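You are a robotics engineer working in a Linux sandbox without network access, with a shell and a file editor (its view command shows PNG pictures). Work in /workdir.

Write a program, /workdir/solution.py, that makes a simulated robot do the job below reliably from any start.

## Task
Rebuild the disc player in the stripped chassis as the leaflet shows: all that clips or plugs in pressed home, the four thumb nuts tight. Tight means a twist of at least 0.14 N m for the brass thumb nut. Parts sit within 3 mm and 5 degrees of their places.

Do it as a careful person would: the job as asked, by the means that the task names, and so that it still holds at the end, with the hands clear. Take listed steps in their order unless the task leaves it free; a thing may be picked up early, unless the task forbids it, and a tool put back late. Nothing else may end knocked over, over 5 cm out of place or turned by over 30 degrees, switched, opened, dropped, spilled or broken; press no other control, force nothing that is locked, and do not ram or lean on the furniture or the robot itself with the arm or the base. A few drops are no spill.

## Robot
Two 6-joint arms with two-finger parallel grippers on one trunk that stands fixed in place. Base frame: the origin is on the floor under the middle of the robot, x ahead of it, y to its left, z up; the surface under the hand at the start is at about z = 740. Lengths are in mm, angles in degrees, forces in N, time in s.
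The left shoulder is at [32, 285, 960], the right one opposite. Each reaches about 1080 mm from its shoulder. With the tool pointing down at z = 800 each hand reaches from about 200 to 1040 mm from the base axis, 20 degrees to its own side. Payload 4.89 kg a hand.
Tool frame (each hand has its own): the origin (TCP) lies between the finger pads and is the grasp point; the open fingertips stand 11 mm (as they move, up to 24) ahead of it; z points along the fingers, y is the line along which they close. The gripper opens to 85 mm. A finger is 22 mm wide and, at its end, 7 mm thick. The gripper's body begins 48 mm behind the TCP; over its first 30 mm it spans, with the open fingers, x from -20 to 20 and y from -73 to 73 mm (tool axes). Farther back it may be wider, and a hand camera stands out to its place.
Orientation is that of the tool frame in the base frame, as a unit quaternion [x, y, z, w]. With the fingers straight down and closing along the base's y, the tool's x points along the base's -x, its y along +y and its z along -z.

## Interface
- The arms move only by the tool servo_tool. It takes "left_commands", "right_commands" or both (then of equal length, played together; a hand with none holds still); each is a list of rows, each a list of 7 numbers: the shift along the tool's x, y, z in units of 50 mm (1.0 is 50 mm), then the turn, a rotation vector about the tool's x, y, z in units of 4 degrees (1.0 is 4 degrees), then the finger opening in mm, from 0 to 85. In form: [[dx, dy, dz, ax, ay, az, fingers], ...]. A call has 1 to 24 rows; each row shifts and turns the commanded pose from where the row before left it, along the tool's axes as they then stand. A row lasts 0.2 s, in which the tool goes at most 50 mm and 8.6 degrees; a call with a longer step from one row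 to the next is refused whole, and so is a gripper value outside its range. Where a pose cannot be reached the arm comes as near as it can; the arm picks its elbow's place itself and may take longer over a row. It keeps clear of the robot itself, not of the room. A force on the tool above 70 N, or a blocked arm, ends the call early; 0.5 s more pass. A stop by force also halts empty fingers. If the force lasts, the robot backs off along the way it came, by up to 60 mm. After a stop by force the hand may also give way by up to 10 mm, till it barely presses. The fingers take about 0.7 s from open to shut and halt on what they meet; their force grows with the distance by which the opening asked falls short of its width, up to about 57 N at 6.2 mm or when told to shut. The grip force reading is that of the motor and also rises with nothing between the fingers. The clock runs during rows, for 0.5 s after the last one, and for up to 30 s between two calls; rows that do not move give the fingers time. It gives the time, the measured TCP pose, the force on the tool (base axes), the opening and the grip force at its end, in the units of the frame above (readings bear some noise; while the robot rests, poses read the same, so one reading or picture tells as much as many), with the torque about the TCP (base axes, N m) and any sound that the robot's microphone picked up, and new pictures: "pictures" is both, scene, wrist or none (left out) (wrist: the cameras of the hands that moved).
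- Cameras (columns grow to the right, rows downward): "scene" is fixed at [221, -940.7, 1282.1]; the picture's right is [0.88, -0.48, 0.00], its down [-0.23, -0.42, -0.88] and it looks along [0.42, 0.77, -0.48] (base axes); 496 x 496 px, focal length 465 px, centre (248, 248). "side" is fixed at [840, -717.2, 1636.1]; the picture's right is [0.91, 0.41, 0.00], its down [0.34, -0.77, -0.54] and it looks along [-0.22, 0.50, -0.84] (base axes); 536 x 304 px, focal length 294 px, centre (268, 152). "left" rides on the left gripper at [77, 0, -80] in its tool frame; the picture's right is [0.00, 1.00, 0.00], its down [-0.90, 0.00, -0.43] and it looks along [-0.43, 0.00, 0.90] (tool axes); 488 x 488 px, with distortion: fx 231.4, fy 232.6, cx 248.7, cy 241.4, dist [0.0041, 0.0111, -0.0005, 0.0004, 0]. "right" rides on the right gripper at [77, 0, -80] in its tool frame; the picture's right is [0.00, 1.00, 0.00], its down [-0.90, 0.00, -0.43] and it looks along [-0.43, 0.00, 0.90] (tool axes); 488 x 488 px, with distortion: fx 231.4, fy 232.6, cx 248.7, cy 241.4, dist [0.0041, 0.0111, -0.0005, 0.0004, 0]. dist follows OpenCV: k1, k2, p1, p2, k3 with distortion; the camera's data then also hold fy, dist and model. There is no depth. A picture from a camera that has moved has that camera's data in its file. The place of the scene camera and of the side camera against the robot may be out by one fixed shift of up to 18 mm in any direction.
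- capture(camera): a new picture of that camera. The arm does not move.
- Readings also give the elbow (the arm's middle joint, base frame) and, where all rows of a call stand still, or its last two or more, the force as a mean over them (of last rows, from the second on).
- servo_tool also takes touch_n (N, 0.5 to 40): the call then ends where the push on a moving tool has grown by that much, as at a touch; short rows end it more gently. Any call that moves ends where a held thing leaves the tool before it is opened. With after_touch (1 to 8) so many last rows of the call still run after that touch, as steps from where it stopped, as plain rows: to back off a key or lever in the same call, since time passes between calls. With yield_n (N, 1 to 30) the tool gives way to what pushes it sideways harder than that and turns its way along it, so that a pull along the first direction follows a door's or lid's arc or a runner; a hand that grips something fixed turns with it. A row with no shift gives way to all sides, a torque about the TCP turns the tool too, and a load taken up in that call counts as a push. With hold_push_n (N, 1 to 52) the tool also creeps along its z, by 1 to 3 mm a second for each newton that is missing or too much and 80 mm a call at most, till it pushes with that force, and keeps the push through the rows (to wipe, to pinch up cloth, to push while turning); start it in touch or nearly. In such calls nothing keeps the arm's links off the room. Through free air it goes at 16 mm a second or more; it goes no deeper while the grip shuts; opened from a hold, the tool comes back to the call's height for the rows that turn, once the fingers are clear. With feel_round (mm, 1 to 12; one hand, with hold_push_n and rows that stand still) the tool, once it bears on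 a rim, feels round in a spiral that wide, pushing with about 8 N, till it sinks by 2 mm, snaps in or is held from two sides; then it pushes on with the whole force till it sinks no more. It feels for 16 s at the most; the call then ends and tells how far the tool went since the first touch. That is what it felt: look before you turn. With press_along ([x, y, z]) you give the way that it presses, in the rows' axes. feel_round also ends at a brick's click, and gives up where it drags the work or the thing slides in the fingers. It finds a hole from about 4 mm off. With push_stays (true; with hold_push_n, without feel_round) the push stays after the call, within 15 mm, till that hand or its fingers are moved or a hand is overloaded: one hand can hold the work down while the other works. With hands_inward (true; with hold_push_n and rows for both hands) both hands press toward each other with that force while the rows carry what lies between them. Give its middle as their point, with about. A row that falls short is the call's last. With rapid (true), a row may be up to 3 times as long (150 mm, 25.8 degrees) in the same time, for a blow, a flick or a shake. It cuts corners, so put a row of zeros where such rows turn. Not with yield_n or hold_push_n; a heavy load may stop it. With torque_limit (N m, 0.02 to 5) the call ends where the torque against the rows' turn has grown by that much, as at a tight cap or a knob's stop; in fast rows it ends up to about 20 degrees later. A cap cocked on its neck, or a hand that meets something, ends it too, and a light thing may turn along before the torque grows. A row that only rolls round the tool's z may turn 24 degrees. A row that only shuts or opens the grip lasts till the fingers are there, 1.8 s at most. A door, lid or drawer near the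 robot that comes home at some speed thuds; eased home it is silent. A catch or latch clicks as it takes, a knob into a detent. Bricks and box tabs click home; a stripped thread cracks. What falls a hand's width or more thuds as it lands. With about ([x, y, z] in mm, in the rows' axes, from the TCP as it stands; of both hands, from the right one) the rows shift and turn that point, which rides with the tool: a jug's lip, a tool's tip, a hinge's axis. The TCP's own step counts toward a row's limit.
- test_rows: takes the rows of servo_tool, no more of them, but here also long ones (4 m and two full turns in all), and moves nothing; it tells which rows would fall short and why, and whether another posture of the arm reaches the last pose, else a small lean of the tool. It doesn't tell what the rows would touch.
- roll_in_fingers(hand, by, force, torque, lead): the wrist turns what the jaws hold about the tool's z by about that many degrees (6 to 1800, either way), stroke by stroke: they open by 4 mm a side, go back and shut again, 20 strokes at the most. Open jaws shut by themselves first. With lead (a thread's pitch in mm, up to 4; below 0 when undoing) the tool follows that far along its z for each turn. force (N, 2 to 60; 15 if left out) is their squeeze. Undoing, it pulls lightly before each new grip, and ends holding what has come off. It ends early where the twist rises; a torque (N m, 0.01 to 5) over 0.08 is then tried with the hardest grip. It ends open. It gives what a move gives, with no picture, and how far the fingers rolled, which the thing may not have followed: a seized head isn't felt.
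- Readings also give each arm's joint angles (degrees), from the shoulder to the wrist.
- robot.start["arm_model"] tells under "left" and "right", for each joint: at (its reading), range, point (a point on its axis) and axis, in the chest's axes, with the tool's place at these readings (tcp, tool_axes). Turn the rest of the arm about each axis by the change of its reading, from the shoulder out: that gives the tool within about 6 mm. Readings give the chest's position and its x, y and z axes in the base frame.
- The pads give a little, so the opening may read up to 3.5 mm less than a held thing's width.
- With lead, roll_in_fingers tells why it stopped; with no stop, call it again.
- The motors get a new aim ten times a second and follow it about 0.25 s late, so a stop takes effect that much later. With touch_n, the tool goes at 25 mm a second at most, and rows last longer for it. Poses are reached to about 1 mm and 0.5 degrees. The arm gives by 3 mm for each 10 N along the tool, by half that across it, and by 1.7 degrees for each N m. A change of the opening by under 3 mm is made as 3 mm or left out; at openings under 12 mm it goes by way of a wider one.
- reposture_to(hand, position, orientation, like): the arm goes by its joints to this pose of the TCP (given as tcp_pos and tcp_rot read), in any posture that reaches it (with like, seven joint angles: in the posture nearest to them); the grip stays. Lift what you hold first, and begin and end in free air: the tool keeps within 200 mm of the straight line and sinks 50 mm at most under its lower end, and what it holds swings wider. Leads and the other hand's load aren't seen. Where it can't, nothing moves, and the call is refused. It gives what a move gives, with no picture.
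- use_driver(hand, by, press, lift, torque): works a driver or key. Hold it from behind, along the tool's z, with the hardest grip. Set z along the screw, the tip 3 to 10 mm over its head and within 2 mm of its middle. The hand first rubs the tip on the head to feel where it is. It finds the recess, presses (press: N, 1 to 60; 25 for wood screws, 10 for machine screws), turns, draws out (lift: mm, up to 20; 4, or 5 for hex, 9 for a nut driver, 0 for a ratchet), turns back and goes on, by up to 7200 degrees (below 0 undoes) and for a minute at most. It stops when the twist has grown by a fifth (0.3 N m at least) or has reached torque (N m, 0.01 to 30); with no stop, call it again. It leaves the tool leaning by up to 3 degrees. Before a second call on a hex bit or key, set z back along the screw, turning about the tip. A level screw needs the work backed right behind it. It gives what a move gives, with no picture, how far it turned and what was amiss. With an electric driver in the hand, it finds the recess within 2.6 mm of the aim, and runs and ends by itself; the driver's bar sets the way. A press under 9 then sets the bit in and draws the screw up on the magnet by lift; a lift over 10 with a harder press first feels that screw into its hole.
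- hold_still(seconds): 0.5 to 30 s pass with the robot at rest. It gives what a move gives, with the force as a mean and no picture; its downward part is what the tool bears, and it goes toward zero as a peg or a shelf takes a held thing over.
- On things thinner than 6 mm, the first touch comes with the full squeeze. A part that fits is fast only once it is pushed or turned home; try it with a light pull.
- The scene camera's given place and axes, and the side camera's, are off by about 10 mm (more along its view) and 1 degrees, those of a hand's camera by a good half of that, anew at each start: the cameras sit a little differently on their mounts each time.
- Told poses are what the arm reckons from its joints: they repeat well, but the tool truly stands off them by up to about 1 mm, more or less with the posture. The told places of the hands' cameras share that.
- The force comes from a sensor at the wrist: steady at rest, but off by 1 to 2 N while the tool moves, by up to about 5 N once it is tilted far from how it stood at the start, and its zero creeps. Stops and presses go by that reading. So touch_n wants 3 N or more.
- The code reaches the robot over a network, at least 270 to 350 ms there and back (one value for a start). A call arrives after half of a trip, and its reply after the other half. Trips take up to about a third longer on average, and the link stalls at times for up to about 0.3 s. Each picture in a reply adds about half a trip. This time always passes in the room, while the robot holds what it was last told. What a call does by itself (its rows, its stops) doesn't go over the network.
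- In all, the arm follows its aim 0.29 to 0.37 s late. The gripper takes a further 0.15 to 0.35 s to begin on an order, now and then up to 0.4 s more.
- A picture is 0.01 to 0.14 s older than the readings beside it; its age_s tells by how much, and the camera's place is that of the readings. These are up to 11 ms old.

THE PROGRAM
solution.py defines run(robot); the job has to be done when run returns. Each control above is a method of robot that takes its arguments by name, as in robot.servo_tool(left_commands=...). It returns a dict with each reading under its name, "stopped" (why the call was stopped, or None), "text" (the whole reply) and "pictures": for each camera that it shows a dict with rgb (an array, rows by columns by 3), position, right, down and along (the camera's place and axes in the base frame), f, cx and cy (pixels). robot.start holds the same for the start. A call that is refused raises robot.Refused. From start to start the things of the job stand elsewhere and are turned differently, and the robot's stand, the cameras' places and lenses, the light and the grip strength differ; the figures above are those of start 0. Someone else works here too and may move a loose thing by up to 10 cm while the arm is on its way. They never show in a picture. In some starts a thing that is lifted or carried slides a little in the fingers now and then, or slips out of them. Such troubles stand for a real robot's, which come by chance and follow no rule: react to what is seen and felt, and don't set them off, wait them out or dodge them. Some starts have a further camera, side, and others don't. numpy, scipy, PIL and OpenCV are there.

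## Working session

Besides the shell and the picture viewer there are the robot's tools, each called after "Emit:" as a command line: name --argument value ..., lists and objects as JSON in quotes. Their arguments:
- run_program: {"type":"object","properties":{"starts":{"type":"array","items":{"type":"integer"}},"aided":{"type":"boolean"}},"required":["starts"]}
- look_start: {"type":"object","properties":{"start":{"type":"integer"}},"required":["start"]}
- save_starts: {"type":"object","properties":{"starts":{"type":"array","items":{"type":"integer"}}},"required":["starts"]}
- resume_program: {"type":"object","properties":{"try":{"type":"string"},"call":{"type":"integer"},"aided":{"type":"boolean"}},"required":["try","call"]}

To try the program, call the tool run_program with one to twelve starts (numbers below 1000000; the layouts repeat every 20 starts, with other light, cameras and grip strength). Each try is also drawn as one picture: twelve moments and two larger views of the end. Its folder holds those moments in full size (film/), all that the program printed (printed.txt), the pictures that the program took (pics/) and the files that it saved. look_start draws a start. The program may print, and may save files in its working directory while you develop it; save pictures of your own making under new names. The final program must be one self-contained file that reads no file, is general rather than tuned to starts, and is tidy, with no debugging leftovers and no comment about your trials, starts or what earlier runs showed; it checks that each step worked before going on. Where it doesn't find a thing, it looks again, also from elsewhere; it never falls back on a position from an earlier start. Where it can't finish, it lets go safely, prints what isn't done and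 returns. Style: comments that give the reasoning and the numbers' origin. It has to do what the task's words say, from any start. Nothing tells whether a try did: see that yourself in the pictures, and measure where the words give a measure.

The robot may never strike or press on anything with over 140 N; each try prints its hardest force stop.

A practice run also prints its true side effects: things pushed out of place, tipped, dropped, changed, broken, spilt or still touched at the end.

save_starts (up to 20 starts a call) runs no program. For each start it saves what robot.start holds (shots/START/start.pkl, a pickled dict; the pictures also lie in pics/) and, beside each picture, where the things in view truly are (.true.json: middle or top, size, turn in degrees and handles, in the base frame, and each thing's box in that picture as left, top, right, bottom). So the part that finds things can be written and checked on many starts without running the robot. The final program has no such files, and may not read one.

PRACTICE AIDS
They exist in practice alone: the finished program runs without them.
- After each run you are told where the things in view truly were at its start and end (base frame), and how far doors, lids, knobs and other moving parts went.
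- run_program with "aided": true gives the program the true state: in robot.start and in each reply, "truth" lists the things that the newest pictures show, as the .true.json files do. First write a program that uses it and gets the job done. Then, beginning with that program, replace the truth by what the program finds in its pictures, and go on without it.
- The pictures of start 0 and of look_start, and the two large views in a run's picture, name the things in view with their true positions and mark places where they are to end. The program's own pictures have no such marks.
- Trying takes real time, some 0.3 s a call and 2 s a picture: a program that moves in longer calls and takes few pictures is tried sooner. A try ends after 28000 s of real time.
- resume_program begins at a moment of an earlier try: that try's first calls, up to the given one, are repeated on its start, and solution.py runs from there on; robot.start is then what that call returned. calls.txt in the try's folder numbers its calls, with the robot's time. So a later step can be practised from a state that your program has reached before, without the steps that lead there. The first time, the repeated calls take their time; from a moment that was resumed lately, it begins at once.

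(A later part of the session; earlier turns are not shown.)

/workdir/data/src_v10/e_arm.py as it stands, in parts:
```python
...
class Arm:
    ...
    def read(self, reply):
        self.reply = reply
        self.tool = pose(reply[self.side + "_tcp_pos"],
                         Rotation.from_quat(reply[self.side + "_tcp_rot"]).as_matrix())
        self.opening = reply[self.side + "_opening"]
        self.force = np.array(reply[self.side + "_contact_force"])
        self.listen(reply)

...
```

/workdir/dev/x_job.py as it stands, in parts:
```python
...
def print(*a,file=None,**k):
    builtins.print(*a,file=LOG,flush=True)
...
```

View /workdir/view/a.png

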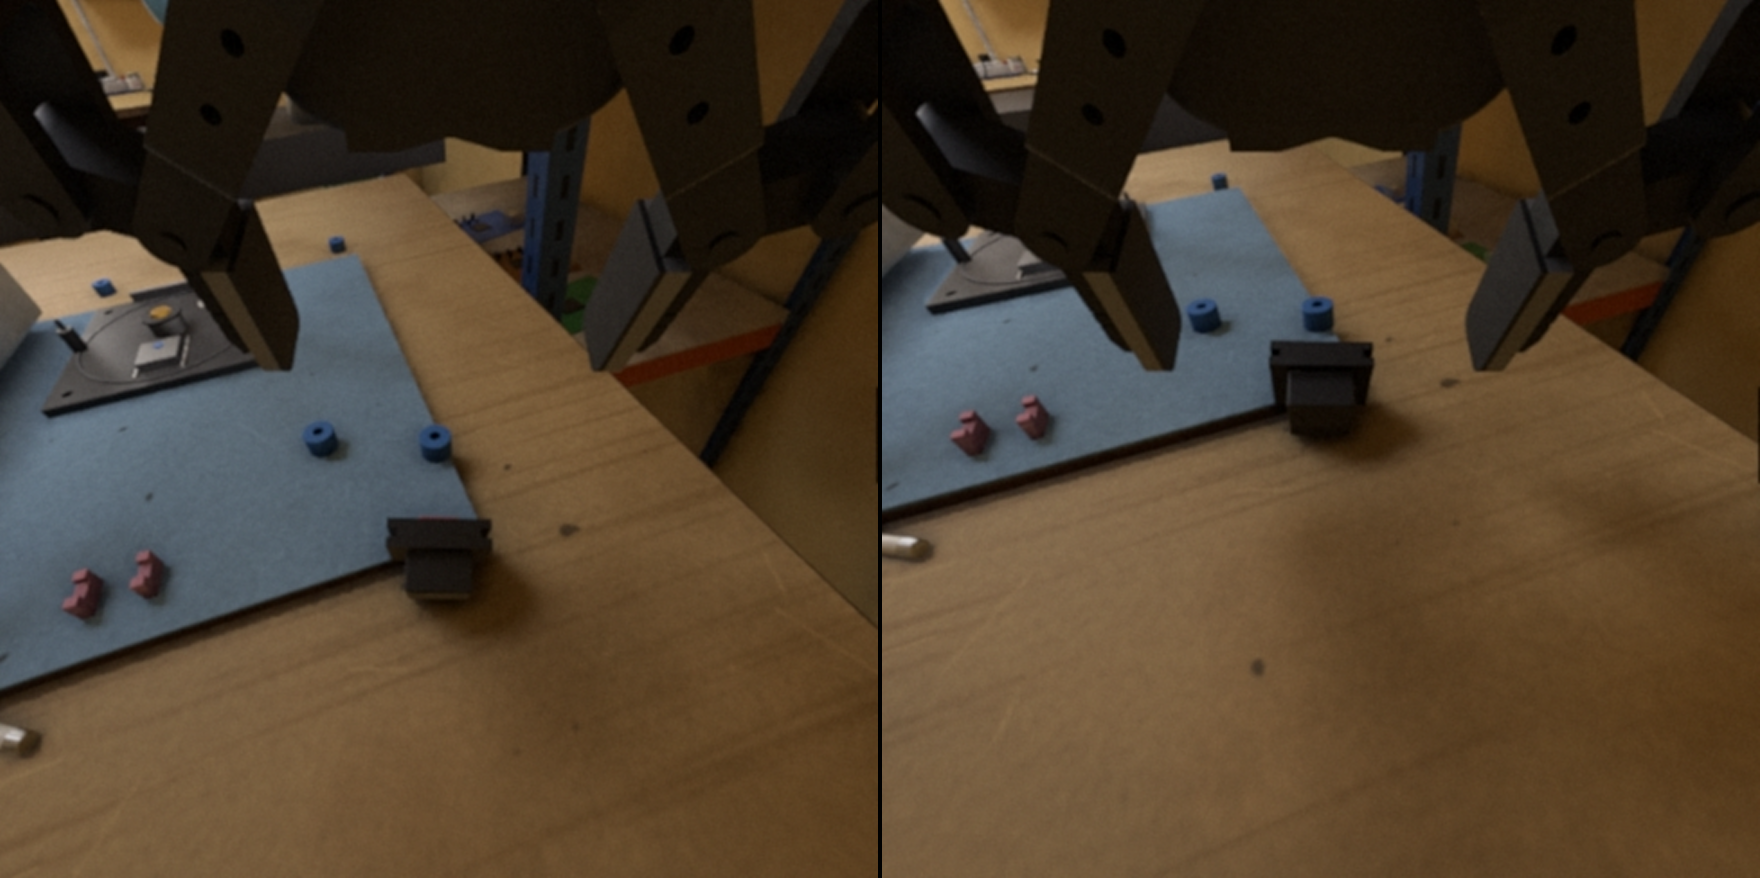

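Emit:
run_program --starts '[148,149,170,171,192,173,174,175,196,177,178,179]'

```text
start 148: the program ran to its end; ended at 1850 s after 472 calls; force stops 0; side effects: none; picture: runs/047_start148/film.png
truly, at the start (base frame, mm): stripped player chassis middle [627.0, 25.0, 777.0], turned -90.0 degrees; mains switch block middle [672.0, 474.0, 760.0], turned -103.0 degrees; blue rubber damper middle [455.0, 313.0, 746.0], turned -128.0 degrees; blue rubber damper middle [560.0, 464.0, 754.0], turned 103.0 degrees; blue rubber damper middle [809.0, 442.0, 754.0], turned -58.0 degrees; blue rubber damper middle [797.0, 363.0, 754.0], turned -121.0 degrees; black disc drive middle [597.0, 310.0, 764.0], turned -90.0 degrees; blue display board middle [745.0, -383.0, 753.0], turned 82.0 degrees; black front panel middle [784.0, 65.0, 771.0], turned -90.0 degrees; brown mains board middle [734.0, 315.0, 762.0], turned 0.0 degrees; green decoder board middle [600.0, -237.0, 762.0], turned -90.0 degrees; white ceramic fuse middle [844.0, 388.0, 743.0], turned -100.0 degrees; finned cooler middle [714.0, -213.0, 758.0], turned -90.0 degrees; tuner module middle [728.0, -309.0, 754.0], turned 151.0 degrees; brass thumb nut middle [561.0, -326.0, 754.0], turned 167.0 degrees; brass thumb nut middle [658.0, -425.0, 749.0], turned 179.0 degrees
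truly, at the end (base frame, mm): stripped player chassis middle [626.0, 25.0, 777.0], turned -90.0 degrees; mains switch block middle [717.0, 164.0, 791.0], turned -90.0 degrees; black disc drive middle [634.0, 33.0, 791.0], turned -90.0 degrees; blue display board middle [552.0, -91.0, 781.0], turned -90.0 degrees; black front panel middle [534.0, 24.0, 786.0], turned -90.0 degrees; brown mains board middle [633.0, 163.0, 785.0], turned -90.0 degrees; green decoder board middle [641.0, -103.0, 785.0], turned -89.0 degrees; white ceramic fuse middle [593.0, 163.0, 782.0], turned -90.0 degrees; finned cooler middle [600.0, -101.0, 786.0], turned -89.0 degrees; tuner module middle [650.0, -134.0, 790.0], turned -89.0 degrees; brass thumb nut middle [689.0, 89.0, 788.0], turned 179.0 degrees; brass thumb nut middle [578.0, -23.0, 788.0], turned -39.0 degrees; brass thumb nut middle [690.0, -23.0, 788.0], turned 102.0 degrees; brass thumb nut middle [577.0, 89.0, 788.0], turned 24.0 degrees; grey clamp bridge middle [634.0, 33.0, 806.0], turned -90.0 degrees; blue cloth middle [614.0, -509.0, 757.0], its own corners [[745.0, -575.0, 741.0], [701.0, -512.0, 740.0], [547.0, -466.0, 741.0], [444.0, -548.0, 741.0]], 35% lying open
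decoder board: it is not where it was
fuse: the fingers did not close on it
The player is rebuilt.

start 149: the program ran to its end; ended at 1757 s after 443 calls; force stops 0; side effects: none; picture: runs/047_start149/film.png
truly, at the start (base frame, mm): stripped player chassis middle [727.0, 25.0, 777.0], turned -90.0 degrees; mains switch block middle [819.0, 435.0, 762.0], turned 180.0 degrees; blue rubber damper middle [680.0, 475.0, 746.0], turned -93.0 degrees; blue rubber damper middle [624.0, 422.0, 754.0], turned 37.0 degrees; blue rubber damper middle [924.0, 273.0, 754.0], turned -148.0 degrees; black disc drive middle [697.0, 310.0, 764.0], turned -90.0 degrees; blue display board middle [936.0, -358.0, 752.0], turned 135.0 degrees; black front panel middle [884.0, 65.0, 771.0], turned -90.0 degrees; brown mains board middle [834.0, 315.0, 762.0], turned 0.0 degrees; green decoder board middle [700.0, -237.0, 762.0], turned -90.0 degrees; white ceramic fuse middle [921.0, 327.0, 751.0], turned -81.0 degrees; finned cooler middle [814.0, -213.0, 758.0], turned -90.0 degrees; tuner module middle [817.0, -287.0, 766.0], turned -90.0 degrees; brass thumb nut middle [730.0, -357.0, 754.0], turned 60.0 degrees; brass thumb nut middle [791.0, -378.0, 754.0], turned -152.0 degrees; brass thumb nut middle [790.0, -330.0, 754.0], turned 66.0 degrees
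truly, at the end (base frame, mm): stripped player chassis middle [726.0, 26.0, 777.0], turned -90.0 degrees; mains switch block middle [819.0, 163.0, 791.0], turned -90.0 degrees; blue rubber damper middle [678.0, 89.0, 769.0], turned 130.0 degrees; blue rubber damper middle [790.0, 89.0, 769.0], turned 23.0 degrees; blue rubber damper middle [790.0, -22.0, 769.0], turned -133.0 degrees; black disc drive middle [733.0, 33.0, 791.0], turned -90.0 degrees; blue display board middle [651.0, -90.0, 781.0], turned -90.0 degrees; black front panel middle [634.0, 26.0, 786.0], turned -90.0 degrees; brown mains board middle [734.0, 164.0, 785.0], turned -90.0 degrees; green decoder board middle [740.0, -102.0, 785.0], turned -90.0 degrees; white ceramic fuse middle [694.0, 164.0, 782.0], turned -90.0 degrees; finned cooler middle [699.0, -100.0, 786.0], turned -90.0 degrees; tuner module middle [748.0, -133.0, 790.0], turned -90.0 degrees; brass thumb nut middle [678.0, -22.0, 788.0], turned 16.0 degrees; brass thumb nut middle [678.0, 90.0, 788.0], turned -133.0 degrees; brass thumb nut middle [790.0, 89.0, 788.0], turned 85.0 degrees
The player is rebuilt.

start 170: the program ran to its end; ended at 906 s after 334 calls; force stops 1, the hardest at 70 N; side effects: none; picture: runs/047_start170/film.png
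truly, at the start (base frame, mm): stripped player chassis middle [727.0, -75.0, 777.0], turned -90.0 degrees; mains switch block middle [840.0, 347.0, 762.0], turned 78.0 degrees; blue rubber damper middle [604.0, 134.0, 746.0], turned -65.0 degrees; blue rubber damper middle [502.0, 119.0, 746.0], turned -77.0 degrees; blue rubber damper middle [913.0, 161.0, 754.0], turned -34.0 degrees; blue rubber damper middle [900.0, 373.0, 747.0], turned 2.0 degrees; black disc drive middle [697.0, 210.0, 764.0], turned -90.0 degrees; blue display board middle [874.0, -296.0, 753.0], turned -84.0 degrees; black front panel middle [884.0, -35.0, 771.0], turned -90.0 degrees; brown mains board middle [834.0, 215.0, 762.0], turned 0.0 degrees; green decoder board middle [700.0, -337.0, 762.0], turned -90.0 degrees; white ceramic fuse middle [897.0, 290.0, 751.0], turned -2.0 degrees; finned cooler middle [814.0, -313.0, 758.0], turned -90.0 degrees; tuner module middle [759.0, -405.0, 754.0], turned 165.0 degrees; brass thumb nut middle [786.0, -442.0, 754.0], turned 105.0 degrees; brass thumb nut middle [604.0, -506.0, 748.0], turned -124.0 degrees
truly, at the end (base frame, mm): stripped player chassis middle [727.0, -75.0, 777.0], turned -90.0 degrees; mains switch block middle [820.0, 63.0, 791.0], turned -90.0 degrees; blue rubber damper middle [680.0, -11.0, 769.0], turned -96.0 degrees; blue rubber damper middle [791.0, -11.0, 769.0], turned -65.0 degrees; blue rubber damper middle [791.0, -122.0, 769.0], turned -32.0 degrees; blue rubber damper middle [679.0, -123.0, 769.0], turned 68.0 degrees; black disc drive middle [736.0, -67.0, 791.0], turned -90.0 degrees; blue display board middle [874.0, -296.0, 753.0], turned -84.0 degrees; black front panel middle [884.0, -35.0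, 771.0], turned -90.0 degrees; brown mains board middle [735.0, 63.0, 785.0], turned -90.0 degrees; green decoder board middle [742.0, -203.0, 785.0], turned -90.0 degrees; white ceramic fuse middle [695.0, 64.0, 782.0], turned 90.0 degrees; finned cooler middle [701.0, -201.0, 786.0], turned -89.0 degrees; tuner module middle [750.0, -234.0, 790.0], turned -90.0 degrees; brass thumb nut middle [786.0, -442.0, 754.0], turned 105.0 degrees; brass thumb nut middle [604.0, -506.0, 748.0], turned -124.0 degrees
fuse: the fingers did not close on it
Gave up: it did not come tight on its seat.
Not done: thumb nut, thumb nut, thumb nut, thumb nut, clamp bridge, display, front panel

start 171: the program ran to its end; ended at 1990 s after 485 calls; force stops 0; side effects: none; picture: runs/047_start171/film.png
truly, at the start (base frame, mm): stripped player chassis middle [677.0, 75.0, 777.0], turned -90.0 degrees; mains switch block middle [802.0, 466.0, 762.0], turned -142.0 degrees; blue rubber damper middle [622.0, 473.0, 754.0], turned -70.0 degrees; blue rubber damper middle [629.0, 508.0, 754.0], turned -104.0 degrees; blue rubber damper middle [694.0, 524.0, 749.0], turned 161.0 degrees; blue rubber damper middle [802.0, 527.0, 747.0], turned -1.0 degrees; black disc drive middle [605.0, 363.0, 764.0], turned 104.0 degrees; blue display board middle [889.0, -353.0, 752.0], turned 50.0 degrees; black front panel middle [834.0, 115.0, 771.0], turned -90.0 degrees; brown mains board middle [784.0, 365.0, 762.0], turned 0.0 degrees; green decoder board middle [650.0, -187.0, 762.0], turned -90.0 degrees; white ceramic fuse middle [876.0, 475.0, 751.0], turned 44.0 degrees; finned cooler middle [717.0, -281.0, 758.0], turned -6.0 degrees; tuner module middle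 [766.0, -237.0, 766.0], turned -90.0 degrees; brass thumb nut middle [629.0, -266.0, 754.0], turned -15.0 degrees; brass thumb nut middle [568.0, -326.0, 754.0], turned -150.0 degrees
truly, at the end (base frame, mm): stripped player chassis middle [676.0, 75.0, 777.0], turned -90.0 degrees; mains switch block middle [768.0, 213.0, 791.0], turned -90.0 degrees; blue rubber damper middle [740.0, 27.0, 769.0], turned -84.0 degrees; blue rubber damper middle [740.0, 139.0, 769.0], turned -113.0 degrees; blue rubber damper middle [628.0, 27.0, 769.0], turned -84.0 degrees; blue rubber damper middle [627.0, 139.0, 769.0], turned 23.0 degrees; black disc drive middle [684.0, 83.0, 791.0], turned -90.0 degrees; blue display board middle [602.0, -41.0, 781.0], turned -90.0 degrees; black front panel middle [585.0, 75.0, 786.0], turned -90.0 degrees; brown mains board middle [684.0, 213.0, 785.0], turned -90.0 degrees; green decoder board middle [691.0, -53.0, 785.0], turned -90.0 degrees; white ceramic fuse middle [644.0, 213.0, 782.0], turned 90.0 degrees; finned cooler middle [650.0, -51.0, 786.0], turned -90.0 degrees; tuner module middle [699.0, -84.0, 790.0], turned -90.0 degrees; brass thumb nut middle [740.0, 139.0, 788.0], turned 1.0 degrees; brass thumb nut middle [740.0, 27.0, 788.0], turned -128.0 degrees
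damper: it is not where it was
damper: the fingers met something
damper: the fingers met something
The player is rebuilt.

start 192: the program ran to its end; ended at 1923 s after 517 calls; force stops 0; side effects: none; picture: runs/047_start192/film.png
truly, at the start (base frame, mm): stripped player chassis middle [577.0, 25.0, 777.0], turned -90.0 degrees; mains switch block middle [776.0, 392.0, 762.0], turned -93.0 degrees; blue rubber damper middle [372.0, 262.0, 746.0], turned 10.0 degrees; blue rubber damper middle [426.0, 309.0, 746.0], turned -38.0 degrees; blue rubber damper middle [639.0, 475.0, 746.0], turned -11.0 degrees; blue rubber damper middle [690.0, 420.0, 754.0], turned 8.0 degrees; black disc drive middle [547.0, 310.0, 764.0], turned -90.0 degrees; blue display board middle [790.0, -377.0, 752.0], turned -116.0 degrees; black front panel middle [734.0, 65.0, 771.0], turned -90.0 degrees; brown mains board middle [684.0, 315.0, 762.0], turned 0.0 degrees; green decoder board middle [519.0, -221.0, 762.0], turned 90.0 degrees; white ceramic fuse middle [757.0, 315.0, 759.0], turned -90.0 degrees; finned cooler middle [491.0, -304.0, 758.0], turned 25.0 degrees; tuner module middle [659.0, -322.0, 754.0], turned -4.0 degrees; brass thumb nut middle [611.0, -196.0, 754.0], turned -95.0 degrees; brass thumb nut middle [424.0, -397.0, 746.0], turned 117.0 degrees
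truly, at the end (base frame, mm): stripped player chassis middle [576.0, 25.0, 777.0], turned -90.0 degrees; mains switch block middle [668.0, 162.0, 791.0], turned -90.0 degrees; blue rubber damper middle [640.0, -23.0, 769.0], turned -8.0 degrees; black disc drive middle [584.0, 32.0, 791.0], turned -90.0 degrees; blue display board middle [501.0, -91.0, 781.0], turned -90.0 degrees; black front panel middle [484.0, 25.0, 786.0], turned -90.0 degrees; brown mains board middle [584.0, 163.0, 785.0], turned -90.0 degrees; green decoder board middle [591.0, -103.0, 785.0], turned -90.0 degrees; white ceramic fuse middle [544.0, 163.0, 782.0], turned -90.0 degrees; finned cooler middle [550.0, -101.0, 786.0], turned 90.0 degrees; tuner module middle [598.0, -134.0, 790.0], turned -90.0 degrees; brass thumb nut middle [528.0, -23.0, 788.0], turned 152.0 degrees; brass thumb nut middle [528.0, 89.0, 788.0], turned 148.0 degrees; brass thumb nut middle [640.0, -23.0, 788.0], turned -11.0 degrees; brass thumb nut middle [640.0, 89.0, 788.0], turned -112.0 degrees; grey clamp bridge middle [584.0, 32.0, 806.0], turned -90.0 degrees
fuse: it slipped out of the fingers
damper: it slipped out of the fingers
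drive: it slipped out of the fingers
The player is rebuilt.

start 173: the program ran to its end; ended at 1789 s after 458 calls; force stops 0; side effects: none; picture: runs/047_start173/film.png
truly, at the start (base frame, mm): stripped player chassis middle [727.0, 25.0, 777.0], turned -90.0 degrees; mains switch block middle [836.0, 441.0, 762.0], turned 167.0 degrees; blue rubber damper middle [602.0, 276.0, 746.0], turned -172.0 degrees; blue rubber damper middle [580.0, 386.0, 746.0], turned -150.0 degrees; blue rubber damper middle [914.0, 384.0, 754.0], turned -75.0 degrees; blue rubber damper middle [892.0, 461.0, 754.0], turned 126.0 degrees; black disc drive middle [697.0, 310.0, 764.0], turned -90.0 degrees; blue display board middle [910.0, -420.0, 752.0], turned 86.0 degrees; black front panel middle [884.0, 65.0, 771.0], turned -90.0 degrees; brown mains board middle [834.0, 315.0, 762.0], turned 0.0 degrees; green decoder board middle [700.0, -237.0, 762.0], turned -90.0 degrees; white ceramic fuse middle [768.0, 458.0, 751.0], turned 127.0 degrees; finned cooler middle [825.0, -204.0, 758.0], turned 116.0 degrees; tuner module middle [816.0, -287.0, 766.0], turned -90.0 degrees; brass thumb nut middle [653.0, -308.0, 754.0], turned -18.0 degrees; brass thumb nut middle [562.0, -415.0, 746.0], turned 31.0 degrees
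truly, at the end (base frame, mm): stripped player chassis middle [726.0, 25.0, 777.0], turned -90.0 degrees; mains switch block middle [818.0, 164.0, 791.0], turned -90.0 degrees; black disc drive middle [734.0, 33.0, 791.0], turned -90.0 degrees; blue display board middle [652.0, -91.0, 781.0], turned -90.0 degrees; black front panel middle [635.0, 25.0, 786.0], turned -90.0 degrees; brown mains board middle [734.0, 163.0, 785.0], turned -90.0 degrees; green decoder board middle [742.0, -103.0, 785.0], turned -90.0 degrees; white ceramic fuse middle [694.0, 164.0, 782.0], turned 90.0 degrees; finned cooler middle [701.0, -101.0, 786.0], turned 90.0 degrees; tuner module middle [749.0, -134.0, 790.0], turned -90.0 degrees; brass thumb nut middle [678.0, 89.0, 788.0], turned 21.0 degrees; brass thumb nut middle [790.0, 90.0, 788.0], turned 76.0 degrees; brass thumb nut middle [790.0, -22.0, 788.0], turned 81.0 degrees; brass thumb nut middle [678.0, -23.0, 788.0], turned -70.0 degrees; grey clamp bridge middle [734.0, 33.0, 806.0], turned -90.0 degrees; blue cloth middle [713.0, -536.0, 761.0], its own corners [[843.0, -584.0, 741.0], [797.0, -509.0, 741.0], [649.0, -473.0, 741.0], [582.0, -616.0, 762.0]], 28% lying open
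thumb nut: it is not where it was
The player is rebuilt.

start 174: the program ran to its end; ended at 1885 s after 476 calls; force stops 0; side effects: none; picture: runs/047_start174/film.png
truly, at the start (base frame, mm): stripped player chassis middle [627.0, 75.0, 777.0], turned -90.0 degrees; mains switch block middle [690.0, 528.0, 759.0], turned 42.0 degrees; blue rubber damper middle [350.0, 252.0, 746.0], turned -22.0 degrees; blue rubber damper middle [550.0, 502.0, 754.0], turned -13.0 degrees; blue rubber damper middle [691.0, 396.0, 754.0], turned -155.0 degrees; blue rubber damper middle [805.0, 315.0, 754.0], turned 92.0 degrees; black disc drive middle [551.0, 360.0, 764.0], turned 7.0 degrees; blue display board middle [754.0, -327.0, 753.0], turned -119.0 degrees; black front panel middle [784.0, 115.0, 771.0], turned -90.0 degrees; brown mains board middle [819.0, 473.0, 762.0], turned 77.0 degrees; green decoder board middle [600.0, -187.0, 762.0], turned -90.0 degrees; white ceramic fuse middle [643.0, 420.0, 751.0], turned 87.0 degrees; finned cooler middle [747.0, -163.0, 758.0], turned 7.0 degrees; tuner module middle [619.0, -258.0, 754.0], turned -23.0 degrees; brass thumb nut middle [532.0, -271.0, 754.0], turned -104.0 degrees; brass thumb nut middle [540.0, -321.0, 754.0], turned 12.0 degrees
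truly, at the end (base frame, mm): stripped player chassis middle [625.0, 74.0, 777.0], turned -90.0 degrees; mains switch block middle [718.0, 212.0, 791.0], turned -90.0 degrees; blue rubber damper middle [578.0, 138.0, 769.0], turned -50.0 degrees; blue rubber damper middle [690.0, 27.0, 769.0], turned 25.0 degrees; black disc drive middle [634.0, 83.0, 791.0], turned -90.0 degrees; blue display board middle [551.0, -42.0, 781.0], turned -90.0 degrees; black front panel middle [534.0, 74.0, 786.0], turned -90.0 degrees; brown mains board middle [633.0, 212.0, 785.0], turned -90.0 degrees; green decoder board middle [641.0, -54.0, 785.0], turned -90.0 degrees; white ceramic fuse middle [593.0, 212.0, 782.0], turned 90.0 degrees; finned cooler middle [600.0, -52.0, 786.0], turned -90.0 degrees; tuner module middle [648.0, -85.0, 790.0], turned -90.0 degrees; brass thumb nut middle [689.0, 138.0, 788.0], turned -89.0 degrees; brass thumb nut middle [577.0, 26.0, 788.0], turned -34.0 degrees; brass thumb nut middle [577.0, 138.0, 788.0], turned 26.0 degrees; brass thumb nut middle [689.0, 26.0, 788.0], turned -113.0 degrees
tuner: it slipped out of the fingers
tuner: it slipped out of the fingers
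thumb nut: it slipped out of the fingers
The player is rebuilt.

start 175: the program ran to its end; ended at 1648 s after 429 calls; force stops 0; side effects: none; picture: runs/047_start175/film.png
truly, at the start (base frame, mm): stripped player chassis middle [577.0, 25.0, 777.0], turned -90.0 degrees; mains switch block middle [716.0, 417.0, 762.0], turned -90.0 degrees; blue rubber damper middle [557.0, 456.0, 754.0], turned 74.0 degrees; blue rubber damper middle [374.0, 314.0, 746.0], turned 81.0 degrees; blue rubber damper middle [626.0, 406.0, 754.0], turned 36.0 degrees; blue rubber damper middle [769.0, 427.0, 754.0], turned 140.0 degrees; black disc drive middle [547.0, 310.0, 764.0], turned -90.0 degrees; blue display board middle [726.0, -347.0, 766.0], turned -90.0 degrees; black front panel middle [734.0, 65.0, 771.0], turned -90.0 degrees; brown mains board middle [684.0, 315.0, 762.0], turned 0.0 degrees; green decoder board middle [550.0, -237.0, 762.0], turned -90.0 degrees; white ceramic fuse middle [621.0, 449.0, 751.0], turned 63.0 degrees; finned cooler middle [679.0, -365.0, 758.0], turned -54.0 degrees; tuner module middle [679.0, -268.0, 755.0], turned 82.0 degrees; brass thumb nut middle [491.0, -333.0, 754.0], turned 5.0 degrees; brass thumb nut middle [484.0, -367.0, 754.0], turned 80.0 degrees
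truly, at the end (base frame, mm): stripped player chassis middle [575.0, 25.0, 777.0], turned -90.0 degrees; mains switch block middle [668.0, 163.0, 791.0], turned -90.0 degrees; blue rubber damper middle [640.0, -23.0, 769.0], turned 61.0 degrees; blue rubber damper middle [527.0, 89.0, 769.0], turned 50.0 degrees; blue rubber damper middle [639.0, 89.0, 769.0], turned 21.0 degrees; blue rubber damper middle [527.0, -23.0, 769.0], turned 124.0 degrees; black disc drive middle [584.0, 33.0, 791.0], turned -90.0 degrees; blue display board middle [501.0, -90.0, 781.0], turned -90.0 degrees; black front panel middle [484.0, 25.0, 786.0], turned -90.0 degrees; brown mains board middle [584.0, 163.0, 785.0], turned -90.0 degrees; green decoder board middle [590.0, -103.0, 785.0], turned -90.0 degrees; white ceramic fuse middle [544.0, 163.0, 782.0], turned 90.0 degrees; finned cooler middle [549.0, -101.0, 786.0], turned -90.0 degrees; tuner module middle [598.0, -134.0, 790.0], turned -90.0 degrees; brass thumb nut middle [527.0, -23.0, 788.0], turned -43.0 degrees; brass thumb nut middle [528.0, 89.0, 788.0], turned 153.0 degrees
The player is rebuilt.

start 196: the program ran to its end; ended at 1885 s after 472 calls; force stops 0; side effects: none; picture: runs/047_start196/film.png
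truly, at the start (base frame, mm): stripped player chassis middle [677.0, 75.0, 777.0], turned -90.0 degrees; mains switch block middle [860.0, 472.0, 762.0], turned 165.0 degrees; blue rubber damper middle [491.0, 455.0, 746.0], turned -53.0 degrees; blue rubber damper middle [512.0, 346.0, 746.0], turned -90.0 degrees; blue rubber damper middle [785.0, 467.0, 754.0], turned -73.0 degrees; blue rubber damper middle [694.0, 508.0, 754.0], turned 145.0 degrees; black disc drive middle [647.0, 360.0, 764.0], turned -90.0 degrees; blue display board middle [826.0, -297.0, 766.0], turned -90.0 degrees; black front panel middle [834.0, 115.0, 771.0], turned -90.0 degrees; brown mains board middle [784.0, 365.0, 762.0], turned 0.0 degrees; green decoder board middle [650.0, -187.0, 762.0], turned -90.0 degrees; white ceramic fuse middle [896.0, 290.0, 743.0], turned -142.0 degrees; finned cooler middle [767.0, -292.0, 758.0], turned -120.0 degrees; tuner module middle [787.0, -179.0, 754.0], turned 102.0 degrees; brass thumb nut middle [706.0, -261.0, 754.0], turned 2.0 degrees; brass thumb nut middle [554.0, -319.0, 749.0], turned 160.0 degrees
truly, at the end (base frame, mm): stripped player chassis middle [676.0, 75.0, 777.0], turned -90.0 degrees; mains switch block middle [768.0, 213.0, 791.0], turned -90.0 degrees; blue rubber damper middle [628.0, 27.0, 769.0], turned -67.0 degrees; blue rubber damper middle [627.0, 139.0, 769.0], turned -106.0 degrees; blue rubber damper middle [739.0, 140.0, 769.0], turned -88.0 degrees; black disc drive middle [683.0, 83.0, 791.0], turned -90.0 degrees; blue display board middle [602.0, -42.0, 781.0], turned -90.0 degrees; black front panel middle [585.0, 75.0, 786.0], turned -90.0 degrees; brown mains board middle [683.0, 213.0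, 785.0], turned -90.0 degrees; green decoder board middle [691.0, -53.0, 785.0], turned -90.0 degrees; white ceramic fuse middle [643.0, 213.0, 783.0], turned -90.0 degrees; finned cooler middle [650.0, -51.0, 786.0], turned -89.0 degrees; tuner module middle [699.0, -84.0, 790.0], turned -90.0 degrees; brass thumb nut middle [628.0, 27.0, 788.0], turned 112.0 degrees; brass thumb nut middle [739.0, 139.0, 788.0], turned 140.0 degrees; brass thumb nut middle [627.0, 139.0, 788.0], turned 21.0 degrees
switch: it is not where it was
display: it slipped out of the fingers
The player is rebuilt.

start 177: the program ran to its end; ended at 1850 s after 464 calls; force stops 0; side effects: none; picture: runs/047_start177/film.png
truly, at the start (base frame, mm): stripped player chassis middle [577.0, 25.0, 777.0], turned -90.0 degrees; mains switch block middle [792.0, 448.0, 759.0], turned 57.0 degrees; blue rubber damper middle [329.0, 339.0, 746.0], turned 28.0 degrees; blue rubber damper middle [565.0, 481.0, 747.0], turned 168.0 degrees; blue rubber damper middle [791.0, 328.0, 746.0], turned -11.0 degrees; blue rubber damper middle [639.0, 451.0, 754.0], turned 60.0 degrees; black disc drive middle [547.0, 310.0, 764.0], turned -90.0 degrees; blue display board middle [763.0, -354.0, 753.0], turned 13.0 degrees; black front panel middle [734.0, 65.0, 771.0], turned -90.0 degrees; brown mains board middle [684.0, 315.0, 762.0], turned 0.0 degrees; green decoder board middle [550.0, -237.0, 762.0], turned -90.0 degrees; white ceramic fuse middle [765.0, 261.0, 751.0], turned 87.0 degrees; finned cooler middle [661.0, -228.0, 758.0], turned 34.0 degrees; tuner module middle [583.0, -335.0, 754.0], turned 98.0 degrees; brass thumb nut middle [524.0, -324.0, 754.0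], turned 93.0 degrees; brass thumb nut middle [608.0, -386.0, 754.0], turned 174.0 degrees
truly, at the end (base frame, mm): stripped player chassis middle [576.0, 25.0, 777.0], turned -90.0 degrees; mains switch block middle [668.0, 163.0, 791.0], turned -90.0 degrees; black disc drive middle [584.0, 33.0, 791.0], turned -90.0 degrees; blue display board middle [501.0, -90.0, 781.0], turned -90.0 degrees; black front panel middle [485.0, 25.0, 786.0], turned -90.0 degrees; brown mains board middle [584.0, 163.0, 785.0], turned -90.0 degrees; green decoder board middle [591.0, -103.0, 785.0], turned -90.0 degrees; white ceramic fuse middle [544.0, 164.0, 782.0], turned 90.0 degrees; finned cooler middle [550.0, -101.0, 786.0], turned 90.0 degrees; tuner module middle [599.0, -134.0, 790.0], turned -90.0 degrees; brass thumb nut middle [640.0, 89.0, 788.0], turned 108.0 degrees; brass thumb nut middle [528.0, -23.0, 788.0], turned 142.0 degrees; brass thumb nut middle [640.0, -23.0, 788.0], turned 62.0 degrees; brass thumb nut middle [528.0, 89.0, 788.0], turned 66.0 degrees; grey clamp bridge middle [584.0, 33.0, 806.0], turned -90.0 degrees; blue cloth middle [563.0, -536.0, 761.0], its own corners [[693.0, -584.0, 741.0], [647.0, -509.0, 741.0], [499.0, -473.0, 741.0], [432.0, -616.0, 762.0]], 28% lying open
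switch: it is not where it was
The player is rebuilt.

start 178: the program ran to its end; ended at 1763 s after 448 calls; force stops 0; side effects: none; picture: runs/047_start178/film.png
truly, at the start (base frame, mm): stripped player chassis middle [627.0, -25.0, 777.0], turned -90.0 degrees; mains switch block middle [846.0, 357.0, 759.0], turned -48.0 degrees; blue rubber damper middle [449.0, 173.0, 746.0], turned 16.0 degrees; blue rubber damper middle [458.0, 367.0, 746.0], turned 30.0 degrees; blue rubber damper middle [636.0, 406.0, 754.0], turned 125.0 degrees; blue rubber damper middle [693.0, 423.0, 749.0], turned 173.0 degrees; black disc drive middle [597.0, 260.0, 764.0], turned -90.0 degrees; blue display board middle [816.0, -419.0, 753.0], turned 125.0 degrees; black front panel middle [784.0, 15.0, 771.0], turned -90.0 degrees; brown mains board middle [734.0, 265.0, 762.0], turned 0.0 degrees; green decoder board middle [547.0, -277.0, 762.0], turned 83.0 degrees; white ceramic fuse middle [680.0, 401.0, 751.0], turned 177.0 degrees; finned cooler middle [708.0, -390.0, 758.0], turned -150.0 degrees; tuner module middle [642.0, -374.0, 754.0], turned -146.0 degrees; brass thumb nut middle [558.0, -402.0, 754.0], turned -127.0 degrees; brass thumb nut middle [661.0, -477.0, 749.0], turned -175.0 degrees
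truly, at the end (base frame, mm): stripped player chassis middle [626.0, -25.0, 777.0], turned -90.0 degrees; mains switch block middle [719.0, 113.0, 791.0], turned -90.0 degrees; black disc drive middle [633.0, -16.0, 791.0], turned -90.0 degrees; blue display board middle [551.0, -140.0, 781.0], turned -90.0 degrees; black front panel middle [534.0, -25.0, 786.0], turned -90.0 degrees; brown mains board middle [634.0, 113.0, 785.0], turned -90.0 degrees; green decoder board middle [640.0, -153.0, 785.0], turned -90.0 degrees; white ceramic fuse middle [594.0, 114.0, 782.0], turned 90.0 degrees; finned cooler middle [599.0, -150.0, 786.0], turned -90.0 degrees; tuner module middle [648.0, -184.0, 790.0], turned -90.0 degrees; brass thumb nut middle [690.0, 39.0, 788.0], turned -100.0 degrees; brass thumb nut middle [578.0, -72.0, 788.0], turned -101.0 degrees; brass thumb nut middle [690.0, -73.0, 788.0], turned -127.0 degrees; brass thumb nut middle [578.0, 40.0, 788.0], turned -178.0 degrees; grey clamp bridge middle [633.0, -16.0, 806.0], turned -90.0 degrees; blue cloth middle [609.0, -579.0, 759.0], its own corners [[744.0, -630.0, 741.0], [698.0, -559.0, 741.0], [539.0, -511.0, 748.0], [478.0, -673.0, 749.0]], 31% lying open
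The player is rebuilt.

start 179: the program ran to its end; ended at 1714 s after 440 calls; force stops 0; side effects: none; picture: runs/047_start179/film.png
truly, at the start (base frame, mm): stripped player chassis middle [677.0, 75.0, 777.0], turned -90.0 degrees; mains switch block middle [788.0, 507.0, 762.0], turned 142.0 degrees; blue rubber damper middle [537.0, 546.0, 746.0], turned -109.0 degrees; blue rubber damper middle [512.0, 388.0, 746.0], turned 121.0 degrees; blue rubber damper middle [723.0, 491.0, 754.0], turned 116.0 degrees; blue rubber damper middle [865.0, 468.0, 754.0], turned -66.0 degrees; black disc drive middle [647.0, 360.0, 764.0], turned -90.0 degrees; blue display board middle [788.0, -319.0, 753.0], turned 32.0 degrees; black front panel middle [834.0, 115.0, 771.0], turned -90.0 degrees; brown mains board middle [784.0, 365.0, 762.0], turned 0.0 degrees; green decoder board middle [650.0, -187.0, 762.0], turned -90.0 degrees; white ceramic fuse middle [845.0, 455.0, 751.0], turned -96.0 degrees; finned cooler middle [768.0, -203.0, 758.0], turned -35.0 degrees; tuner module middle [693.0, -304.0, 754.0], turned -136.0 degrees; brass thumb nut middle [611.0, -279.0, 754.0], turned 138.0 degrees; brass thumb nut middle [554.0, -371.0, 746.0], turned -95.0 degrees
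truly, at the end (base frame, mm): stripped player chassis middle [677.0, 75.0, 777.0], turned -90.0 degrees; mains switch block middle [769.0, 213.0, 791.0], turned -90.0 degrees; blue rubber damper middle [629.0, 27.0, 769.0], turned -139.0 degrees; blue rubber damper middle [740.0, 140.0, 769.0], turned 109.0 degrees; blue rubber damper middle [629.0, 139.0, 769.0], turned 103.0 degrees; blue rubber damper middle [740.0, 27.0, 769.0], turned -79.0 degrees; black disc drive middle [685.0, 83.0, 791.0], turned -90.0 degrees; blue display board middle [602.0, -41.0, 781.0], turned -90.0 degrees; black front panel middle [586.0, 76.0, 786.0], turned -90.0 degrees; brown mains board middle [684.0, 213.0, 785.0], turned -90.0 degrees; green decoder board middle [692.0, -53.0, 785.0], turned -90.0 degrees; white ceramic fuse middle [644.0, 213.0, 782.0], turned -90.0 degrees; finned cooler middle [651.0, -51.0, 786.0], turned -90.0 degrees; tuner module middle [700.0, -84.0, 790.0], turned -90.0 degrees; brass thumb nut middle [740.0, 140.0, 788.0], turned 153.0 degrees; brass thumb nut middle [629.0, 27.0, 788.0], turned -177.0 degrees
tuner: it is not where it was
tuner: it is not where it was
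The player is rebuilt.
```

```bash
cd /workdir; tail -32 runs/047_start170/calls.txt | cut -c1-330; ls runs/047_start170/pics | tail -12
```

```text
303 741.9 s servo_tool
304 743.0 s servo_tool
305 744.2 s servo_tool
306 745.3 s servo_tool
307 748.7 s servo_tool
308 750.4 s servo_tool
309 752.5 s servo_tool
310 754.1 s servo_tool
311 761.1 s servo_tool
312 765.2 s servo_tool
313 767.2 s servo_tool
314 769.7 s servo_tool
315 771.8 s servo_tool
316 772.9 s servo_tool
317 774.0 s servo_tool
318 776.1 s servo_tool
319 778.1 s servo_tool
320 783.8 s servo_tool
321 785.2 s servo_tool
322 787.3 s servo_tool
323 789.0 s servo_tool
324 790.1 s servo_tool
325 791.2 s servo_tool
326 793.6 s servo_tool
327 823.6 s roll_in_fingers
328 824.7 s servo_tool
329 894.3 s roll_in_fingers
330 895.4 s servo_tool
331 896.5 s servo_tool
332 899.0 s roll_in_fingers
333 900.7 s servo_tool
334 905.5 s servo_tool
344_left.json
344_left.png
354_left.json
354_left.png
356_right.json
356_right.png
357_right.json
357_right.png
366_right.json
366_right.png
379_right.json
379_right.png
```

View /workdir/runs/047_start170/film.png

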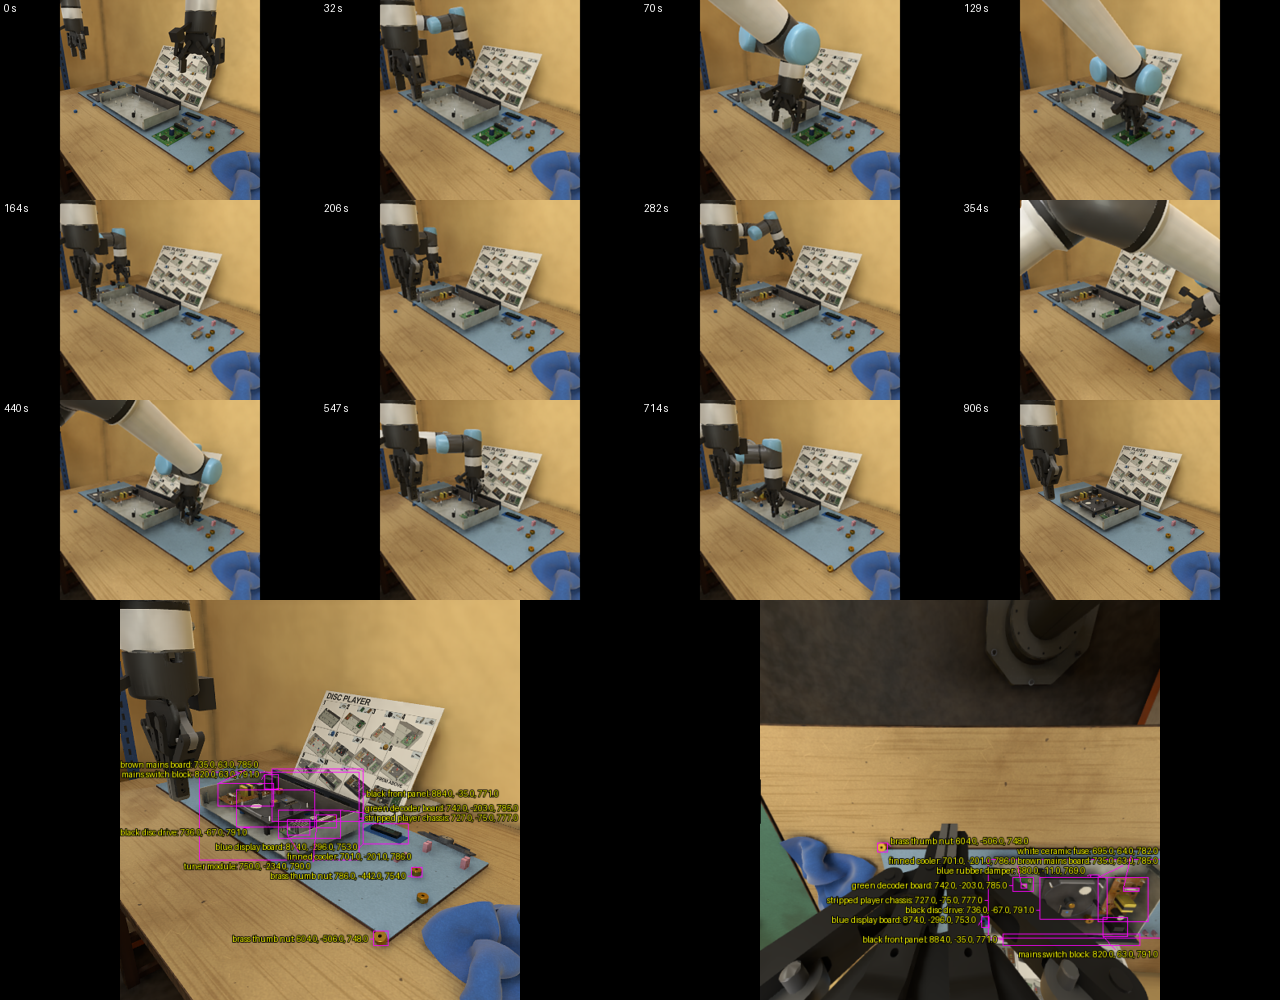

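```bash
cd /workdir && cat > solution.py <<'E'
def run(robot):
    open('/workdir/dev/resume.txt').read()
    print(robot.start['text'][:1500])
    for t in robot.capture(camera='right').get('truth') or []:
        if 'nut' in t['name'] or 'drive' in t['name']: print({k:v for k,v in t.items() if k!='box'})
E
grep -h "roll" runs/046_start14[0-2]/log.txt | cut -c1-250 | head -24
```

```text
  324 t794 r roll_in_fingers {'by': 450, 'torque': 0.2, 'lead': 0.8} @ [64.1,64.1,66.4] F [0.5,-0.6,-0.1] M [0.07,0.06,0.02] o 28.5 0.0 fingers rolled: 450.0 | strokes: 4
  326 t857 r roll_in_fingers {'by': 900, 'torque': 0.2, 'lead': 0.008} @ [63.9,64.1,65.5] F [0.2,-0.2,-0.6] M [0.0,0.02,0.01] o 28.5 0.1 fingers rolled: 900.0 | strokes: 6
  328 t926 r roll_in_fingers {'by': 900, 'torque': 0.2, 'lead': 0.008} @ [64.2,64.5,65.7] F [0.1,-0.5,-0.2] M [0.07,0.01,0.01] o 28.5 0.0 fingers rolled: 811.0 | strokes: 7 | stopped: the twist at the wrist rose to the torque asked for
  331 t940 r roll_in_fingers {'by': 900, 'torque': 0.2, 'lead': 0.008} @ [63.6,64.2,67.3] F [0.4,-0.6,-0.4] M [0.09,0.04,0.01] o 28.5 0.0 fingers rolled: 1.0 | strokes: 2 | stopped: the twist at the wrist rose to the torque asked for
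  344 t1000 r roll_in_fingers {'by': 450, 'torque': 0.2, 'lead': 0.8} @ [63.5,-48.6,66.7] F [0.4,-0.5,-0.8] M [0.05,0.07,0.01] o 28.5 0.0 fingers rolled: 450.0 | strokes: 4
  346 t1063 r roll_in_fingers {'by': 900, 'torque': 0.2, 'lead': 0.008} @ [63.6,-48.1,66.1] F [0.5,-0.6,0.3] M [0.08,0.07,0.01] o 28.5 0.1 fingers rolled: 900.0 | strokes: 6
  348 t1130 r roll_in_fingers {'by': 900, 'torque': 0.2, 'lead': 0.008} @ [63.6,-48.1,66.2] F [0.6,-0.9,0.1] M [0.12,0.09,0.01] o 28.5 0.1 fingers rolled: 823.0 | strokes: 7 | stopped: the twist at the wrist rose to the torque asked for
  350 t1144 r roll_in_fingers {'by': 900, 'torque': 0.2, 'lead': 0.008} @ [63.5,-48.2,67.3] F [0.8,-1.3,0.2] M [0.18,0.1,0.0] o 28.5 0.0 fingers rolled: 0.0 | strokes: 2 | stopped: the twist at the wrist rose to the torque asked for
  364 t1206 r roll_in_fingers {'by': 450, 'torque': 0.2, 'lead': 0.8} @ [-48.5,63.8,66.2] F [0.5,-0.7,0.0] M [0.12,0.06,0.02] o 28.5 0.1 fingers rolled: 450.0 | strokes: 4
  366 t1269 r roll_in_fingers {'by': 900, 'torque': 0.2, 'lead': 0.008} @ [-48.4,64.0,65.9] F [0.9,-1.4,-0.4] M [0.17,0.12,0.02] o 28.5 0.1 fingers rolled: 900.0 | strokes: 6
  368 t1337 r roll_in_fingers {'by': 900, 'torque': 0.2, 'lead': 0.008} @ [-49.8,63.8,66.6] F [1.3,-1.2,0.0] M [0.15,0.19,0.02] o 28.5 0.1 fingers rolled: 802.0 | strokes: 7 | stopped: the twist at the wrist rose to the torque asked for
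  370 t1350 r roll_in_fingers {'by': 900, 'torque': 0.2, 'lead': 0.008} @ [-49.2,63.7,67.2] F [0.6,-0.8,-0.9] M [0.11,0.09,-0.01] o 28.5 0.1 fingers rolled: 0.0 | strokes: 2 | stopped: the twist at the wrist rose to the torque asked for
  382 t1408 r roll_in_fingers {'by': 450, 'torque': 0.2, 'lead': 0.8} @ [-49.5,-48.2,66.8] F [0.9,-1.5,-0.3] M [0.19,0.1,0.03] o 28.8 0.0 fingers rolled: 450.0 | strokes: 4
  384 t1469 r roll_in_fingers {'by': 900, 'torque': 0.2, 'lead': 0.008} @ [-49.3,-47.4,66.4] F [0.7,-0.6,-0.6] M [0.09,0.09,0.01] o 28.5 0.0 fingers rolled: 900.0 | strokes: 6
  386 t1540 r roll_in_fingers {'by': 900, 'torque': 0.2, 'lead': 0.008} @ [-49.1,-48.2,66.4] F [0.4,-0.3,-0.4] M [0.04,0.04,-0.01] o 28.5 0.1 fingers rolled: 825.0 | strokes: 7 | stopped: the twist at the wrist rose to the torque asked for
  388 t1554 r roll_in_fingers {'by': 900, 'torque': 0.2, 'lead': 0.008} @ [-49.0,-48.0,66.5] F [0.5,-0.3,-0.7] M [0.04,0.07,0.01] o 28.5 0.0 fingers rolled: 1.0 | strokes: 2 | stopped: the twist at the wrist rose to the torque asked for
  362 t972 r roll_in_fingers {'by': 450, 'torque': 0.2, 'lead': 0.8} @ [64.7,63.3,66.4] F [0.1,-0.7,0.0] M [0.11,0.03,-0.01] o 28.4 0.1 fingers rolled: 450.0 | strokes: 4
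  364 t1036 r roll_in_fingers {'by': 900, 'torque': 0.2, 'lead': 0.008} @ [64.2,63.5,65.9] F [0.0,-0.8,-0.5] M [0.12,-0.01,-0.01] o 28.4 0.0 fingers rolled: 900.0 | strokes: 6
  366 t1106 r roll_in_fingers {'by': 900, 'torque': 0.2, 'lead': 0.008} @ [64.9,63.7,66.8] F [-0.6,-0.5,-0.4] M [0.09,-0.08,0.0] o 28.4 0.0 fingers rolled: 809.0 | strokes: 7 | stopped: the twist at the wrist rose to the torque asked for
  368 t1119 r roll_in_fingers {'by': 900, 'torque': 0.2, 'lead': 0.008} @ [65.1,63.7,66.9] F [-0.5,-0.4,-0.2] M [0.09,-0.07,-0.01] o 28.4 0.0 fingers rolled: 0.0 | strokes: 2 | stopped: the twist at the wrist rose to the torque asked for
  384 t1184 r roll_in_fingers {'by': 450, 'torque': 0.2, 'lead': 0.8} @ [64.1,-48.3,65.6] F [-0.3,-0.6,-0.9] M [0.1,-0.04,0.0] o 28.4 0.1 fingers rolled: 450.0 | strokes: 4
  386 t1246 r roll_in_fingers {'by': 900, 'torque': 0.2, 'lead': 0.008} @ [63.6,-48.4,63.9] F [-0.4,-1.1,-0.7] M [0.18,-0.05,-0.02] o 28.4 0.1 fingers rolled: 900.0 | strokes: 6
  388 t1316 r roll_in_fingers {'by': 900, 'torque': 0.2, 'lead': 0.008} @ [64.2,-48.8,64.5] F [-0.3,-0.4,-1.2] M [0.06,-0.04,-0.01] o 28.4 0.0 fingers rolled: 801.0 | strokes: 7 | stopped: the twist at the wrist rose to the torque asked for
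  390 t1330 r roll_in_fingers {'by': 900, 'torque': 0.2, 'lead': 0.008} @ [63.8,-48.6,65.8] F [-0.5,-0.2,-0.5] M [0.05,-0.08,-0.02] o 28.4 0.1 fingers rolled: 0.0 | strokes: 2 | stopped: the twist at the wrist rose to the torque asked for
```

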